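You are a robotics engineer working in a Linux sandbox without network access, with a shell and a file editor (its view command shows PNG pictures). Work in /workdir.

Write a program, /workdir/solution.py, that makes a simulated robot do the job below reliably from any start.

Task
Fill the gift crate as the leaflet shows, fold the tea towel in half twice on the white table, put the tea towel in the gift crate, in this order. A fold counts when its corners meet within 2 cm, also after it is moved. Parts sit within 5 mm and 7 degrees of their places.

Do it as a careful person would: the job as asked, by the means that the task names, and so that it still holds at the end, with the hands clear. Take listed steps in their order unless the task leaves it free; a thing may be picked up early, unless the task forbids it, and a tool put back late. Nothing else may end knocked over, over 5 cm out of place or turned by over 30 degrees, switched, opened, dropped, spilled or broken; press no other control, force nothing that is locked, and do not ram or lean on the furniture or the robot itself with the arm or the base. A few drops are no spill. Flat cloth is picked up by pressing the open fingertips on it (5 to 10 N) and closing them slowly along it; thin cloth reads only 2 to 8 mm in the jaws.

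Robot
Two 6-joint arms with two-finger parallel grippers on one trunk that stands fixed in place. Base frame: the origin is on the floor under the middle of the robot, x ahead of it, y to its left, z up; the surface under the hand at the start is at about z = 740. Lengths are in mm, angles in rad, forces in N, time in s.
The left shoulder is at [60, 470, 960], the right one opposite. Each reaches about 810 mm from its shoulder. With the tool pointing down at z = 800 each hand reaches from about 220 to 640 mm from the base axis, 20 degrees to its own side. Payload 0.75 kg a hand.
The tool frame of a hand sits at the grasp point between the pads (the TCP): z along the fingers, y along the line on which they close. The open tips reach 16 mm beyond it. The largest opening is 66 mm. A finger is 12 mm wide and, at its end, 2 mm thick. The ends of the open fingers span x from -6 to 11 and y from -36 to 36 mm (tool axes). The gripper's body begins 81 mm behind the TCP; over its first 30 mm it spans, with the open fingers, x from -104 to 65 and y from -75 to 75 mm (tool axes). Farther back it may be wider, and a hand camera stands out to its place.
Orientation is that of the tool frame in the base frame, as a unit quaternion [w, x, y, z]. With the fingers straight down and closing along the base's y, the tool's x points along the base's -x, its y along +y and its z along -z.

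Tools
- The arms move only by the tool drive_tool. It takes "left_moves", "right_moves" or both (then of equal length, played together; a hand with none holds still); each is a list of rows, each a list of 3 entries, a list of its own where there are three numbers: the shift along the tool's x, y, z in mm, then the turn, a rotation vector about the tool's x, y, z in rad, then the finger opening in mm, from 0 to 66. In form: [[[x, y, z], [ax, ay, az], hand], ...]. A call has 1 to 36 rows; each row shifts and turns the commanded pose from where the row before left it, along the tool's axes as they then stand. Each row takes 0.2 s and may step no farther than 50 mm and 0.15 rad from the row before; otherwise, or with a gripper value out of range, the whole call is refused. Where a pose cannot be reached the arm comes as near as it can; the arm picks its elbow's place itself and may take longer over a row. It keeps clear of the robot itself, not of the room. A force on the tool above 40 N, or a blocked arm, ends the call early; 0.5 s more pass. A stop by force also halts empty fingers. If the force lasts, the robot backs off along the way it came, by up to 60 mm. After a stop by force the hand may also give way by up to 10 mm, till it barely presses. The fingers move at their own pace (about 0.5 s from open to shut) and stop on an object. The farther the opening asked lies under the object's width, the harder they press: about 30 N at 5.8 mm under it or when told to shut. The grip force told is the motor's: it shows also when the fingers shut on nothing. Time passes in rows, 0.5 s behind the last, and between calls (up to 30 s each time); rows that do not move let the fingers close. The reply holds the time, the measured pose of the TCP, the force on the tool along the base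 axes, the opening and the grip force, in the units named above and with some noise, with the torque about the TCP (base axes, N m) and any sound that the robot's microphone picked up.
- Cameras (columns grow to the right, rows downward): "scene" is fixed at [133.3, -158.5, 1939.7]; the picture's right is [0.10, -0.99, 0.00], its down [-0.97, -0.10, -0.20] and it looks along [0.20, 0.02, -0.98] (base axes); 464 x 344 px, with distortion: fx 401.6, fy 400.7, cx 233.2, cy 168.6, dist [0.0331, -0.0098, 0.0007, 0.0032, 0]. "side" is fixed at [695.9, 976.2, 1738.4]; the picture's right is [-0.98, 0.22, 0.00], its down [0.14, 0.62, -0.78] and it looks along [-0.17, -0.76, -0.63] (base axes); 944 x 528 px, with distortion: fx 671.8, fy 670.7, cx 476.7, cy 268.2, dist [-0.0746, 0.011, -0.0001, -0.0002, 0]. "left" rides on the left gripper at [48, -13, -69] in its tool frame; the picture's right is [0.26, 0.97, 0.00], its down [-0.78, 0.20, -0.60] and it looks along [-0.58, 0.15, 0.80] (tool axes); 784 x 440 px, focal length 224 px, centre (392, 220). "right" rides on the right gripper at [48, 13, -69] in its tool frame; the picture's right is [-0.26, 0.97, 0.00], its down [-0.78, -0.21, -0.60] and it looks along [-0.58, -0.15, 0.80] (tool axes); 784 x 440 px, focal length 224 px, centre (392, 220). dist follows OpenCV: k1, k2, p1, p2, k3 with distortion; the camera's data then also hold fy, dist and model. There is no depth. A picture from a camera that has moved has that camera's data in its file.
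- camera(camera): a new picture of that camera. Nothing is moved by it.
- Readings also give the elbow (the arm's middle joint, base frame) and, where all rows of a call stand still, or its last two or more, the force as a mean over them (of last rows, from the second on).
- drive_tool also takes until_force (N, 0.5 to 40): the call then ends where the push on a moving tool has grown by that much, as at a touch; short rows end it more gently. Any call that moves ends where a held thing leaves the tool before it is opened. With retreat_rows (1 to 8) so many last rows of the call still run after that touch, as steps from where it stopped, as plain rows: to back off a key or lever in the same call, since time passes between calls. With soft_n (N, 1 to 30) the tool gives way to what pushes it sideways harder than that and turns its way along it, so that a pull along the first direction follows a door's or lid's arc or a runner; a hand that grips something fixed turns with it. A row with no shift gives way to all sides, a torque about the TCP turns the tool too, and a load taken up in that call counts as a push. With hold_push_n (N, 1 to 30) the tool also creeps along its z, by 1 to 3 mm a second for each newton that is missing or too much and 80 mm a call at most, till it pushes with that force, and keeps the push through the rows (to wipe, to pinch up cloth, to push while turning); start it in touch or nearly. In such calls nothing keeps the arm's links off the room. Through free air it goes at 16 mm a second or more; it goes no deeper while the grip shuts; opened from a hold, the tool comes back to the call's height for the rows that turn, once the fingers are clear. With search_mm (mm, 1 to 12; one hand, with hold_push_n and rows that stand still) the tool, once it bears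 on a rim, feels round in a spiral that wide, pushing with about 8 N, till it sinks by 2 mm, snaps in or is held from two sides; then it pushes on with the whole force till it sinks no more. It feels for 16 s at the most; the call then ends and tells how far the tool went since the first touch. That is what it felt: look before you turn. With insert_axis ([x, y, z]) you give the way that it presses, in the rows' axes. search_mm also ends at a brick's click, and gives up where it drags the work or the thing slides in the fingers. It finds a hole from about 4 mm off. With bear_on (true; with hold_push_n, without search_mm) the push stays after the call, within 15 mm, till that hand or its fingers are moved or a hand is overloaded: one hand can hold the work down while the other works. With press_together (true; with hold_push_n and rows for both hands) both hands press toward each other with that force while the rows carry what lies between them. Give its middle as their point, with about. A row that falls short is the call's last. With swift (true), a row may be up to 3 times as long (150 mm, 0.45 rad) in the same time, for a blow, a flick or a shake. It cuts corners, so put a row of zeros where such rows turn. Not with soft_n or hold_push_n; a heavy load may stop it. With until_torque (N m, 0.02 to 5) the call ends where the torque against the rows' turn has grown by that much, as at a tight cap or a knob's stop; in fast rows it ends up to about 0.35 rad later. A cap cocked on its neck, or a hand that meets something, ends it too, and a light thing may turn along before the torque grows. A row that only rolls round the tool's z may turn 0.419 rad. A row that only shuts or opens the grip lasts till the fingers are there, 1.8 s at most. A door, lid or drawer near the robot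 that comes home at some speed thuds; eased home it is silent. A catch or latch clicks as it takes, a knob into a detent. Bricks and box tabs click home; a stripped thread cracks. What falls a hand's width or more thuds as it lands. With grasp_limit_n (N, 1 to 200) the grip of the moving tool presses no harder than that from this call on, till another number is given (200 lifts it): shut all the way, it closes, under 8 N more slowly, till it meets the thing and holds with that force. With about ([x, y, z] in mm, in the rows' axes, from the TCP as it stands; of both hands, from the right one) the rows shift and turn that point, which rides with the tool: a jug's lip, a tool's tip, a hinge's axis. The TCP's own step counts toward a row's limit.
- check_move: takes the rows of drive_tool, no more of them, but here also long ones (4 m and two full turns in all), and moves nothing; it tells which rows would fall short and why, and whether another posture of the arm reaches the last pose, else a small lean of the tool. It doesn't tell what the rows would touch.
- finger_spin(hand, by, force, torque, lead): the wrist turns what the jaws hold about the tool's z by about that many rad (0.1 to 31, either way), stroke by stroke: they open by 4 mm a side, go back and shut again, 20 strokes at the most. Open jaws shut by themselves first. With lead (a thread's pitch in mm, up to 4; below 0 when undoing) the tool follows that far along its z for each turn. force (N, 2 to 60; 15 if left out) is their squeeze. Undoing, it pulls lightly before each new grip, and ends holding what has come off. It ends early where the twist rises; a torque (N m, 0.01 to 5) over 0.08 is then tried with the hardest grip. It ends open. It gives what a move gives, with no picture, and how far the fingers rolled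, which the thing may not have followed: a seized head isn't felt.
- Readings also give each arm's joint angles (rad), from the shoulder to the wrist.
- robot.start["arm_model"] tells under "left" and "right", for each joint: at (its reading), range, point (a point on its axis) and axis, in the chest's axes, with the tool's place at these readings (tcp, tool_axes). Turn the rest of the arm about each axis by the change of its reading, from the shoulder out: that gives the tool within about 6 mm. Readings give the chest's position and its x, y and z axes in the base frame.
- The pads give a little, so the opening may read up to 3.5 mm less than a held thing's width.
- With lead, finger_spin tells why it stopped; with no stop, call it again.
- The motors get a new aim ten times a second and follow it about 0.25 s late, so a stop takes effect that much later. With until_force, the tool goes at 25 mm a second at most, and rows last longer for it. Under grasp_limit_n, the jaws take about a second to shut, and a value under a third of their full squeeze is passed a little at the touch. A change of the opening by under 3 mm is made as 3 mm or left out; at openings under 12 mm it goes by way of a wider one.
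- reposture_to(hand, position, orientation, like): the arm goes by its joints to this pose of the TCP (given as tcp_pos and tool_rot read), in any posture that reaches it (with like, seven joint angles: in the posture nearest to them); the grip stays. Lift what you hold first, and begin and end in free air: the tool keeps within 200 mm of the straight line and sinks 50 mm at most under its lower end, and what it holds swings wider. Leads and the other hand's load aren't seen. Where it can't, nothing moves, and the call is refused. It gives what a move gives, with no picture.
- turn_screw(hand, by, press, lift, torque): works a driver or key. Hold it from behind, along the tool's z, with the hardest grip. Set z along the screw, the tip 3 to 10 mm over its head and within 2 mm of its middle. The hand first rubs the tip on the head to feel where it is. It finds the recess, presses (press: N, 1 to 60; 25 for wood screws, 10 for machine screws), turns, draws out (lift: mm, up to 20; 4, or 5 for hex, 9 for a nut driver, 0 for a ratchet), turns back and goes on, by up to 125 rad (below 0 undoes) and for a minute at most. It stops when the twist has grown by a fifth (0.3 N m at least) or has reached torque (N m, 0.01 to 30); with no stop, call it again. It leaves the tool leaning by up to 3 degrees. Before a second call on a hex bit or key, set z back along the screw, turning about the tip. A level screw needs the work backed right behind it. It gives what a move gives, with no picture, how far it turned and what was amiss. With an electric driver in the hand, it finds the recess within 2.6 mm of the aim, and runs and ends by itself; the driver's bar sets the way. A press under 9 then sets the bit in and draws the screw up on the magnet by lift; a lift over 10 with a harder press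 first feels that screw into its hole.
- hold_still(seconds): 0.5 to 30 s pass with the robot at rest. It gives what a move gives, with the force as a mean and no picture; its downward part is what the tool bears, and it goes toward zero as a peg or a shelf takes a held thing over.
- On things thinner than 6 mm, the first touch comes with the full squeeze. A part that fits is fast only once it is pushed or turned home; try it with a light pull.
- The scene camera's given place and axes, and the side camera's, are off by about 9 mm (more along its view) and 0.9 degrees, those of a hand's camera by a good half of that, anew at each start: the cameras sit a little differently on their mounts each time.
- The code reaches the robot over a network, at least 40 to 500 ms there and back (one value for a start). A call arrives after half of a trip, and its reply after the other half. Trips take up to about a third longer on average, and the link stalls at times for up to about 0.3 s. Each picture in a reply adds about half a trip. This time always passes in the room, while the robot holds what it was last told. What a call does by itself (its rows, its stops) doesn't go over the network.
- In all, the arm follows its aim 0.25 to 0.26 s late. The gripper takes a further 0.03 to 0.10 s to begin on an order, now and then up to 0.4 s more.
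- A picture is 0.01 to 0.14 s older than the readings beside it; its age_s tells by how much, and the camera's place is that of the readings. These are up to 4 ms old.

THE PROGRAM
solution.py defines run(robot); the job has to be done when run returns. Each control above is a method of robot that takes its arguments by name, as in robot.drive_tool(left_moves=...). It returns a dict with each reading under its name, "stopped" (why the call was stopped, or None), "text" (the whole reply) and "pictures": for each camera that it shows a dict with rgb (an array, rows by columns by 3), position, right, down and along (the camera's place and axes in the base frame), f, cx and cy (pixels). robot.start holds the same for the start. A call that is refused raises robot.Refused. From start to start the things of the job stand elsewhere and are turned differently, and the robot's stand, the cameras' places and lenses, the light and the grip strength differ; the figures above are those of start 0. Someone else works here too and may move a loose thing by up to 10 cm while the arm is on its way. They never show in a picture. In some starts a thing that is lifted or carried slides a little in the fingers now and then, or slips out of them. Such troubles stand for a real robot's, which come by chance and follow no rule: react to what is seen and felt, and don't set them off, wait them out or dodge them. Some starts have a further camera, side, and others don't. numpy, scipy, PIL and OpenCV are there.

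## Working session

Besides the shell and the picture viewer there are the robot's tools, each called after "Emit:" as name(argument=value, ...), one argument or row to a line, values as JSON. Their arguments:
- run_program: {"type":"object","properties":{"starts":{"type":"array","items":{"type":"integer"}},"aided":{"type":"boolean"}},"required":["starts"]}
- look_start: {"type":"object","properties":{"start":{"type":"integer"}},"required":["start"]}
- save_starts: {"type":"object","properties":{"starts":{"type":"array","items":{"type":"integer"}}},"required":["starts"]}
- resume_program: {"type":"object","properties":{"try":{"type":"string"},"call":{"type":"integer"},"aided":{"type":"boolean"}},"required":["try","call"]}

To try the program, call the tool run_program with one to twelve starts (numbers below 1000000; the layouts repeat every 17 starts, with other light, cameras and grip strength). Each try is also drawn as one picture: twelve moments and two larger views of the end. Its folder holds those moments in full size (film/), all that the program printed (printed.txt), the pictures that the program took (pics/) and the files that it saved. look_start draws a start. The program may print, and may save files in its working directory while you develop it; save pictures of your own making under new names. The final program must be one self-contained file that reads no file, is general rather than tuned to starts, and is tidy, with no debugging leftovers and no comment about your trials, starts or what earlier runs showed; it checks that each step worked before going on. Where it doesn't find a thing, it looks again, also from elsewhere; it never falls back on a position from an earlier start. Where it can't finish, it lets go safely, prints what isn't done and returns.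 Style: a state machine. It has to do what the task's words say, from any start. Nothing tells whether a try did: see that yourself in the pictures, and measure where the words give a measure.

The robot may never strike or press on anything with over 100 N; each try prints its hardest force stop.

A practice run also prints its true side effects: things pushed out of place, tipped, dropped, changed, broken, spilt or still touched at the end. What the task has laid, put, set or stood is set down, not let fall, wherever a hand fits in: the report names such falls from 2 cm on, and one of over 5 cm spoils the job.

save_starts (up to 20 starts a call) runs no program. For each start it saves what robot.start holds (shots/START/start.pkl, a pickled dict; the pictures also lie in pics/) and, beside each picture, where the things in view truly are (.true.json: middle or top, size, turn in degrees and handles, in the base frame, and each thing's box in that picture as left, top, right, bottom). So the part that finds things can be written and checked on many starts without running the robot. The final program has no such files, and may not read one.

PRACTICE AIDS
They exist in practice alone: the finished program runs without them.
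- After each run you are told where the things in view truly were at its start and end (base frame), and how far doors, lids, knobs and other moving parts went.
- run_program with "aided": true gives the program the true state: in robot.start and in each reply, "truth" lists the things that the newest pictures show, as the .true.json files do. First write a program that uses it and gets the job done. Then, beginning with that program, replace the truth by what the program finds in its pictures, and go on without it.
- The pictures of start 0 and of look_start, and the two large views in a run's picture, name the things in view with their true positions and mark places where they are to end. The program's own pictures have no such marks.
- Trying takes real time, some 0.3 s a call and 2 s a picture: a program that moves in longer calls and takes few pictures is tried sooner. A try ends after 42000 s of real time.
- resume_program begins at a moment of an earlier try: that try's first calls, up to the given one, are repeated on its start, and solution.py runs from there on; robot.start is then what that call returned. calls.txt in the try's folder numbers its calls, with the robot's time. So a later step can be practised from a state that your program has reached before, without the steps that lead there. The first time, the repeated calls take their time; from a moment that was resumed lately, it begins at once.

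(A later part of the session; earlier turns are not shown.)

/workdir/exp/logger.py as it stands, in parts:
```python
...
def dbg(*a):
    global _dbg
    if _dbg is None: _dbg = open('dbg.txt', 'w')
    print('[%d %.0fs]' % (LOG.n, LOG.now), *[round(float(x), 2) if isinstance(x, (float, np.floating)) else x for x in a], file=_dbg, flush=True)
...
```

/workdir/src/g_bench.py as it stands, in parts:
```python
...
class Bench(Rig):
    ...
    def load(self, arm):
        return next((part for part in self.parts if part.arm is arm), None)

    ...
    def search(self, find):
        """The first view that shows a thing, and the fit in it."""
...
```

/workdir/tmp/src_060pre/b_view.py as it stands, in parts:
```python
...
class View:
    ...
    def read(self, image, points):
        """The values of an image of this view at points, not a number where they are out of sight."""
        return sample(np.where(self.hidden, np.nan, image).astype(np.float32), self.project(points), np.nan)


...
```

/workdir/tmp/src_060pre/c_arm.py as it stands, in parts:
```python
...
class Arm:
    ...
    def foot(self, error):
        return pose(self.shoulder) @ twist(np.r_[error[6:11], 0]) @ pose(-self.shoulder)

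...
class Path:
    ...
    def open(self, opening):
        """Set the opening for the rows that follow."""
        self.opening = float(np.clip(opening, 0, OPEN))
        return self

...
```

```bash
cd /workdir && cat exp/logger.py | head -50; python - <<'E'
import pickle
f=open('runs/060_start191/log.pkl','rb')
while True:
    k,name,kw,r,t=pickle.load(f)
    if k==268: print(type(t), [x for x in (t.values() if isinstance(t,dict) else t) if 'dipper' in str(x)[:200] or 'gift crate' in str(x)[:60]]); break
E
sed -n '/^class Belief/,/^def /p;/def refit/,/^    def /p' src/e_models.py src/b_view.py | head -70
```

```text
import pickle as _pk, time as _time
np.set_printoptions(precision=2, suppress=True, linewidth=200)
class _Log:
    def __init__(s, robot):
        s._r = robot; s.start = robot.start; s.Refused = robot.Refused; s.n = 0
        s.f = open('log.pkl', 'wb'); s.t0 = _time.time(); s.truth = {}; s.now = 0
        import os; os.makedirs('im', exist_ok=True)
        s._put('start', {}, robot.start)
    def _put(s, name, kw, r):
        d = dict(r); d['pictures'] = {}
        s.now = r.get('time_s', s.now)
        for t in r.get('truth') or []: s.truth[t['name'] + ('_top' if 'top' in t else '')] = t
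        for c, p in (r.get('pictures') or {}).items():
            fn = 'im/%03d_%s.png' % (s.n, c); cv2.imwrite(fn, np.ascontiguousarray(p['rgb'][..., ::-1]))
            d['pictures'][c] = dict(p, rgb=fn)
        _pk.dump((s.n, name, kw, d, _time.time() - s.t0), s.f); s.f.flush()
    def __getattr__(s, name):
        def call(**kw):
            r = getattr(s._r, name)(**kw); s.n += 1; s._put(name, kw, r); return r
        return call
_run = run
def run(robot):
    global LOG
    LOG = _Log(robot); print('began', _time.strftime('%H:%M:%S'))
    try: _run(LOG)
    finally: print('ended', _time.strftime('%H:%M:%S'), 'real', round(_time.time() - LOG.t0), 'cpu', round(_time.process_time()), 'sim', LOG.now)
_dbg = None
def dbg(*a):
    global _dbg
    if _dbg is None: _dbg = open('dbg.txt', 'w')
    print('[%d %.0fs]' % (LOG.n, LOG.now), *[round(float(x), 2) if isinstance(x, (float, np.floating)) else x for x in a], file=_dbg, flush=True)
_views = []
_look = Rig.look
def _look2(self, arm=None, alone=False):
    v = _look(self, arm, alone); v.n = LOG.n
    _views.append((LOG.n, v.placed, v.owner, v.T.copy(), np.packbits(v.hidden > 0), None if arm is None else arm.pose)); return v
Rig.look = _look2
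_run2 = run
def run(robot):
    try: _run2(robot)
    finally: _pk.dump({n: (pl(o.error), T, h, P) for n, pl, o, T, h, P in _views}, open('views.pkl', 'wb'))
class Belief:
    """A pose, with the spread of its error in the frame `pivot`."""

    def __init__(self, T, shift, turn, pivot=None):
        self.pose, self.pivot = T, pose(T[:3, 3]) if pivot is None else pivot
        self.root = np.diag(np.r_[np.ones(3) * shift, np.ones(3) * turn])


class Model(Solid):
    """A thing that is known by its outline. Its frame lies in the middle of its foot.

    `tones` tells for each part how it stands out from what is behind it (None: only when it lies).
    """

    def __init__(self, colour, parts, tones, members=None):
        super().__init__(*parts)
        self.colour, self.tones, self.members = colour, tones, members or [self]
        self.shown = [i for i, tone in enumerate(tones) if tone is not None]
        self.middle = self.high * UP / 2
        # On its side, with its top to the right, in a level frame under its middle.
        self.lying = pose(self.high[1] * UP, rot(math.pi / 2 * EX)) @ pose(-self.high[2] / 2 * UP)

    def alike(self, A, B):
        """Whether two poses put the thing in about the same place, with its top the same way."""
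        return norm(apply(A, self.middle) - apply(B, self.middle)) < 20 and A[:3, 2] @ B[:3, 2] > 0.9

    def outline(self, view, T):
        """Edges that should show with the thing at T, and their tones."""
        edges, tones, shown = [], [], self.shown if T[2, 2] > 0.7 else range(len(self.parts))
        length = max(3.5, 7 * norm(T[:3, 3] - view.eye) / view.focal[0])
        for i in shown:
            rim = np.concatenate([pieces(a, b, length) for a, b in self.silhouette(i, apply(inv(T), view.eye))])
            rest = view.cover([apply(T, self.parts[j]) for j in shown if j != i])
            edges.append(rim[sample(rest, view.project(apply(T, rim.mean(1)))) == 0])
            tones += [self.tones[i] if i in self.shown else ANY] * len(edges[-1])
        return np.concatenate(edges), np.reshape(tones, (-1, 3))

    def fit(self, view, guess, shift, turn, pivot=None):
        return self.refit(view, Belief(guess, shift, turn, pivot))

    def refit(self, view, belief, crate=None):
    def refit(self, view, belief, crate=None):
        """Fit the pose in all six ways. The result can serve as the belief for a further view.
        """Fit the pose in all six ways. The result can serve as the belief for a further view.


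        At the `crate`, its walls hide some edges, and what lies behind the others may be light or dark.
        At the `crate`, its walls hide some edges, and what lies behind the others may be light or dark.
        """
        """
        edges, tones = self.outline(view, belief.pose)
        edges, tones = self.outline(view, belief.pose)
        if crate is not None:
        if crate is not None:
            seen = ~behind_boxes(apply(inv(crate), view.eye), apply(inv(crate) @ belief.pose, edges.mean(1)), CRATE.boxes)
            seen = ~behind_boxes(apply(inv(crate), view.eye), apply(inv(crate) @ belief.pose, edges.mean(1)), CRATE.boxes)
            edges, tones = edges[seen], tones[seen] if self.colour in LID_TONES else ANY
            edges, tones = edges[seen], tones[seen] if self.colour in LID_TONES else ANY
        pivot, root = belief.pivot, belief.root
        pivot, root = belief.pivot, belief.root
        inside = inv(pivot) @ belief.pose
        inside = inv(pivot) @ belief.pose
        fit = EdgeFit(view, lambda u: apply(pivot @ twist(root @ u) @ inside, edges), tones, np.ones(6))
        fit = EdgeFit(view, lambda u: apply(pivot @ twist(root @ u) @ inside, edges), tones, np.ones(6))
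        fit.root = np.linalg.cholesky(root @ np.linalg.inv(np.eye(6) + fit.info / 6) @ root.T + np.diag(DRIFT ** 2))
        fit.root = np.linalg.cholesky(root @ np.linalg.inv(np.eye(6) + fit.info / 6) @ root.T + np.diag(DRIFT ** 2))
        fit.x, fit.info = root @ fit.x, np.linalg.inv(root).T @ fit.info @ np.linalg.inv(root)
        fit.x, fit.info = root @ fit.x, np.linalg.inv(root).T @ fit.info @ np.linalg.inv(root)
        fit.pose, fit.pivot, fit.size = pivot @ twist(fit.x) @ inside, pivot, (self.high - self.low).max()
        fit.pose, fit.pivot, fit.size = pivot @ twist(fit.x) @ inside, pivot, (self.high - self.low).max()Traceback (most recent call last):
  File "<stdin>", line 5, in <module>
TypeError: 'float' object is not iterable
```

```bash
cd /workdir && python - <<'E'
import pickle
f=open('runs/060_start191/log.pkl','rb')
while True:
    k,name,kw,r,t=pickle.load(f)
    if k==268: print([x for x in r['truth'] if 'dipper' in x['name']]); break
E
cat exp/v2.py | head -40; grep -n "SPOON =\|DIPPER =\|DRIFT =" -A3 src/e_models.py | cut -c1-200; grep -n "def leaflet_parts" -A32 src/f_plan.py | cut -c1-180
```

```text
[{'name': 'syrup dipper', 'centre': [311.0, -382.0, 829.0], 'size': [19.0, 19.0, 97.0], 'yaw': 19.0, 'tilt': 1, 'foot_top_z': [780.0, 878.0]}]
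import sys, os; sys.path.insert(0,"/workdir")
from lib0 import *
for _f in sorted(glob.glob('src/*.py')): exec(compile(open(_f).read(),_f,'exec'))
exec('def tool'+open('exp/v1.py').read().split('def tool')[1])
def g6(g): return np.r_[g[:3], g[3:] / DEG].round(1)
def calviews(d,final=True,only=None):
    "dict n -> calibrated View (with .cam .tool .truth .read)"
    C=pickle.load(open(f'runs/{d}/views.pkl','rb'));out={};th={}
    for n,name,kw,r,t in runlog(d):
        if 'left_tcp_pos' in r:last=r
        for t in r.get('truth') or []: th[t['name']+('_top' if 'top' in t else '')]=t
        if n in C and (only is None or n in only):
            (c,p),=r['pictures'].items();p=dict(p,rgb=rd(f'runs/{d}/'+p['rgb']));v=View(p,C[n][0 if final else 1]);v.picture=p
            v.hidden=np.unpackbits(C[n][2])[:v.hidden.size].reshape(v.hidden.shape)*255;v.cam=c;v.arm=None if c=='scene' else c;v.tool=C[n][3];v.truth=dict(th);v.rd=last;v.n=n;out[n]=v
    return out
def tpose(t,z=740): return pose(at_height(t['centre'],z),rot(t['yaw']*DEG*UP))
def bright(im): return np.clip(im*min(2.5,200/np.percentile(im,90)),0,255).astype(np.uint8)
def rect(v,o,u,w,ur,wr,k,g=10,gamma=1):
    a,b=np.meshgrid(np.arange(ur[0],ur[1],1/k),np.arange(wr[1],wr[0],-1/k))
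    px=v.project(o+a[...,None]*u+b[...,None]*w).astype(np.float32)
    im=bright(255*(np.maximum(cv2.remap(v.rgb,px,None,cv2.INTER_CUBIC),0)/255)**gamma)
    for x in range(int(np.ceil(ur[0]/g))*g,ur[1],g): im[::6,int((x-ur[0])*k)]=(0,255,0) if x else (0,0,255); cv2.putText(im,str(x),(int((x-ur[0])*k),10),0,.33,(255,0,255))
    for y in range(int(np.ceil(wr[0]/g+.01))*g,wr[1],g): im[int((wr[1]-y)*k),::6]=(0,255,0); cv2.putText(im,str(y),(0,int((wr[1]-y)*k)),0,.33,(255,0,255))
    return im
7:DRIFT = np.r_[0.7, 0.7, 0.7, vec(0.2, 0.2, 0.2) * DEG]  # how far two views of a still thing may disagree
8-
9-
10-class Belief:
--
152:SPOON = Model(None, [SHAFT, ellipsoid((10.2, 2, 16.2), 88)], [DARKER, ANY])
153:DIPPER = Model("cream", [SHAFT, cylinder(9.5, 75, 97)], [ANY] * 2)
154-HOLDER = Model("wood", [box((-45, -18, 0), (45, 18, 12))] + [cylinder(9, 12, 40) + x * EX for x in (-28, 28)],
155-               [WARMER] * 3)
156-
49:def leaflet_parts():
50-    """The divider first, then the jars, then the spoon and the dipper."""
51-    leans = (-15, 0, 15, 25, 35, 45)
52-    divider = [Grip((x, 0, 31), 0, lean, 6, abs(lean - 10) / 30 - x / 6, depth=4) for lean in leans for x in (0, -30)]
53-    divider += [Grip((x, 0, 28), 0, lean, 6, abs(x) / 30, final=False) for x, lean in
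54-                [*itertools.product((-55, -70, -85), (35, 45, 55)), (-100, 25), (70, -35), (85, -20), (100, 0)]]
55-    jar = [Grip((0, 0, z), 0, lean, 44, abs(lean - 10) / 30 + z / 20) for lean in leans[1:] + (55,) for z in (42, 50)]
56-    shaft = [(47, 45), (47, 55), (47, 65), (49, 75), (53, 55), (53, 65), (55, 82)]
57-    spoon = [Grip((0, 0, 92), 0, lean, 4, abs(lean - 30) / 20) for lean in leans]
58-    spoon += [Grip((0, 0, 90), 90, lean, 20, 5 + abs(lean - 25) / 30) for lean in leans]
59-    spoon += [Grip((0, 0, z), yaw, lean, 7, 1 + abs(yaw - 90) / 60, depth=8) for z, lean in shaft for yaw in range(0, 180, 15)]
60-    dipper = [Grip((0, 0, 88), 0, lean, 19, abs(lean - 30) / 20) for lean in leans]
61-    dipper += [Grip((0, 0, z), 0, lean, 7, 1.0, final=False, depth=8) for z, lean in shaft]
62-    divider += lying_grips(DIVIDER, [(x, 0, 3) for x in (-75, 0, 75)], (0, 180), 42, 2)
63-    jar += lying_grips(JARS["red"], [(0, 0, 22.5)], (90, -90), 44, 7)
64-    spoon += lying_grips(SPOON, [(0, y, 3.5) for y in (15, -5, 35)], (90, -90), 7, 2.5)
65-    dipper += lying_grips(DIPPER, [(0, 5, 6.5), (0, 30, 5)], (90, -90), 7, 4.5)
66-    return ([Part("divider", DIVIDER, (0, Crate.SLOT), 34, TWOFOLD, divider)]
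67-            + [Part(colour + " jar", JARS[colour], bay, 42, ROUND, jar) for colour, bay in Crate.BAYS.items()]
68-            + [Part("spoon", SPOON, Crate.SOCKETS["spoon"], 28, TWOFOLD, spoon, 0.04),
69-               Part("dipper", DIPPER, Crate.SOCKETS["dipper"], 28, ROUND, dipper, 0.04)])
70-
71-
72-# --------------------------------------------------------------------------
73-# Choosing grips and ways that keep clear of everything
74-# --------------------------------------------------------------------------
75-
76-# The table, the robot's own stand, the wall and its shelf.
77-ROOM = Solid(box((100, -1100, 600), (900, 600, TABLE)), box((-200, -800, 600), (160, 800, 852)),
78-             box((815, -1100, 600), (950, 1100, 1500)), box((470, -1100, 1380), (950, 1100, 1500)))
79-STAND = Solid(box((-200, -800, 600), (165, 800, 865)))
80-MEETINGS = [vec(400, 0, 880), vec(360, -50, 880), vec(360, 50, 880)]
81-
```

```bash
cd /workdir && cat > tmp/ut.py <<'E'
import re,sys,glob,numpy as np
rows=[]
for d in sorted(sum([glob.glob('runs/%s*'%a) for a in sys.argv[1:]],[])):
    L=open(d+'/dbg.txt').read().replace('np.float64','').split('\n')
    for i in [k for k,l in enumerate(L) if re.search(' place (spoon|dipper)',l)]:
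        j=next((k for k in range(i,len(L)) if '==' in L[k]),len(L)); B=L[i:j]
        s=[k for k,l in enumerate(B) if ' sink ' in l]
        if not s: continue
        hops=[]
        for k in s:
            h=' '.join(B[k].split()[3:5])
            if h not in hops: hops.append(h)
        ld=[l for l in B[:s[0]] if ' load ' in l][-2:]
        o=''
        for l in ld:
            a=[np.array(x.split(),float) for x in re.findall(r'\[([-\d. ]+)\]',l[l.index('load'):])]
            w=l[l.index('load'):].split()
            if len(a)<3: continue
            o+=' | %s n%2s m%4s foot(%4.1f %4.1f) tilt %.1f/%d rel(%4.1f %4.1f)'%(w[1][0],w[4],w[5],a[0][0]+a[0][4]*1.35,a[0][1]-a[0][3]*1.35,a[1][4],a[1][5],*a[2][:2])
        rows.append((len(hops)>1,L[i].split()[3][0],d[5:8]+d[-3:],len(hops)-1,o))
for r in sorted(rows):
    if r[0] or hash(r[2])%4==0: print(*r[1:])
E
python tmp/ut.py 051 054 060
```

```text
d 054171 0  | l n14 m 0.8 foot(-0.4 -0.5) tilt 1.2/3 rel(-0.8  0.4) | r n21 m0.88 foot( 1.3  0.1) tilt 0.9/3 rel(-0.8  2.0)
d 054186 0  | l n16 m0.76 foot( 2.2  1.0) tilt 1.1/2 rel(-1.0  0.4) | r n18 m0.82 foot(-0.1 -1.1) tilt 1.0/2 rel(-0.1  2.0)
d 060199 0  | l n21 m0.75 foot(-0.1 -0.1) tilt 1.1/2 rel( 1.4  0.4) | r n37 m0.67 foot(-2.6 -0.6) tilt 0.7/2 rel(-0.5 -2.1)
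d 060202 0  | l n 4 m 0.0 foot( 6.0  0.3) tilt 4.0/2 rel( 2.1 -2.4) | r n27 m 0.4 foot( 0.2  0.1) tilt 0.5/2 rel( 2.2  0.7)
s 051150 0  | l n17 m0.68 foot( 0.1 -0.0) tilt 0.2/1 rel(-1.0 -1.4) | r n39 m0.63 foot( 3.2 -0.2) tilt 1.3/1 rel(-0.3 -1.3)
s 051151 0  | l n13 m0.95 foot( 0.3 -0.0) tilt 0.4/1 rel( 0.0 -0.1) | r n 3 m 0.0 foot( 0.0  0.0) tilt 0.4/1 rel( 0.0 -0.1)
s 054171 0  | l n18 m0.87 foot( 0.5 -0.1) tilt 1.1/1 rel(-0.2 -0.2) | r n42 m0.84 foot(-0.8 -0.5) tilt 0.4/1 rel(-1.1 -0.0)
s 060202 0  | l n14 m0.82 foot( 0.7  0.0) tilt 0.5/0 rel( 0.7  0.7) | r n 9 m0.55 foot(-0.1 -0.6) tilt 0.5/0 rel( 0.6  0.3)
d 051150 2  | l n17 m0.55 foot(-1.2  0.1) tilt 3.9/2 rel(-0.6  0.2) | r n26 m0.74 foot(-0.4 -0.2) tilt 0.9/2 rel(-0.4  2.0)
d 051151 2  | l n 3 m 0.0 foot( 0.0  0.0) tilt 0.2/3 rel(-0.9 -0.0) | r n25 m0.57 foot(-2.9 -0.6) tilt 0.8/3 rel(-0.6  2.7)
d 051159 1  | l n17 m0.73 foot(-0.6 -0.9) tilt 2.5/4 rel( 0.8  0.4) | r n21 m0.87 foot( 1.1  0.7) tilt 0.2/4 rel( 0.2  1.5)
d 054170 2  | l n 4 m 0.0 foot( 0.0  0.0) tilt 0.1/1 rel(-0.1 -0.3) | r n19 m 0.7 foot( 3.1 -0.4) tilt 2.2/1 rel(-1.1  1.1)
d 054174 4  | l n16 m0.67 foot( 2.9  0.0) tilt 0.9/1 rel( 0.7 -0.2) | r n39 m0.77 foot( 0.5 -0.3) tilt 2.9/1 rel(-0.1 -1.0)
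d 054185 8  | l n 4 m 0.0 foot( 0.0  0.0) tilt 0.6/2 rel( 0.9  3.2) | r n28 m0.81 foot(-1.8 -0.9) tilt 1.5/2 rel( 1.4  5.1)
d 060191 2  | l n15 m 0.7 foot( 1.6  0.6) tilt 1.4/1 rel( 0.4 -0.5) | r n36 m0.61 foot( 0.3 -0.1) tilt 3.3/1 rel(-0.2 -1.3)
d 060193 8  | l n14 m 0.8 foot(-1.0  0.3) tilt 0.9/1 rel(-1.9 -0.1) | r n19 m0.91 foot( 4.2 -0.4) tilt 2.5/1 rel(-1.4  0.8)
s 051156 2  | l n10 m0.96 foot( 1.6  0.0) tilt 1.5/2 rel( 2.8  0.5) | r n42 m 0.8 foot( 2.2  0.3) tilt 4.0/2 rel( 3.1  0.4)
s 051160 2  | l n13 m0.84 foot(-0.1 -0.0) tilt 0.2/0 rel(-0.1 -0.8) | r n 9 m0.58 foot( 2.3  0.1) tilt 1.5/0 rel(-0.9 -0.8)
s 054172 8  | l n15 m 0.9 foot( 2.3  0.0) tilt 0.9/0 rel( 0.4  1.9) | r n39 m0.79 foot( 2.3  0.9) tilt 3.8/0 rel( 1.2  1.2)
s 054185 2  | l n11 m0.83 foot( 1.9  0.3) tilt 1.5/1 rel( 0.4  1.8) | r n10 m0.45 foot( 1.6  1.1) tilt 2.7/1 rel(-0.3  2.6)
s 054186 1  | l n12 m0.89 foot( 0.0 -0.0) tilt 0.1/0 rel(-0.9  1.2) | r n38 m0.79 foot(-0.1  0.4) tilt 1.4/0 rel(-1.3  0.8)
s 060193 2  | l n 5 m0.27 foot( 1.3  0.1) tilt 1.2/8 rel(-3.3 -1.0) | r n 9 m0.71 foot(-2.5  0.2) tilt 1.6/8 rel(-3.1 -0.8)
s 060197 2  | l n 8 m0.99 foot( 0.6  0.0) tilt 0.4/0 rel(-1.4 -1.5) | r n10 m0.82 foot( 2.1  1.4) tilt 1.5/0 rel(-1.8 -0.5)
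s 060199 2  | l n 9 m0.89 foot( 0.5  0.0) tilt 0.7/2 rel( 0.4 -0.2) | r n10 m0.71 foot( 3.4 -0.4) tilt 3.0/2 rel(-0.8 -0.4)
s 060201 2  | l n15 m0.94 foot( 1.9  0.1) tilt 1.5/1 rel( 0.3 -0.1) | r n41 m0.77 foot( 2.4  0.9) tilt 3.9/1 rel( 0.6 -0.8)
s 060220 2  | l n15 m0.74 foot( 0.6  0.0) tilt 0.2/0 rel(-0.3  0.2) | r n36 m0.78 foot( 2.2  0.7) tilt 1.7/0 rel( 0.5 -0.4)
```

```bash
cd /workdir; wc -l src/*; cat build.sh; cat e.sh
```

```text
   178 src/a_geom.py
   240 src/b_view.py
   217 src/c_arm.py
   210 src/d_rig.py
   247 src/e_models.py
   220 src/f_plan.py
   276 src/g_bench.py
   500 src/h_fill.py
   837 src/i_towel.py
   108 src/j_job.py
  3033 total
#!/bin/bash
# build.sh -> final solution (drops lines marked "# DEV"); build.sh exp/a.py ... -> dev build with logger
cd /workdir
if [ $# -eq 0 ]; then cat src/*.py | grep -v '# DEV$' > solution.py; else cat src/*.py exp/dev.py "$@" exp/logger.py > solution.py; fi
python3 -c "import solution"
#!/bin/bash
cd /workdir; (echo "from ed import *"; cat) > tmp/e.py; PYTHONPATH=.:$PYTHONPATH python3 tmp/e.py
```

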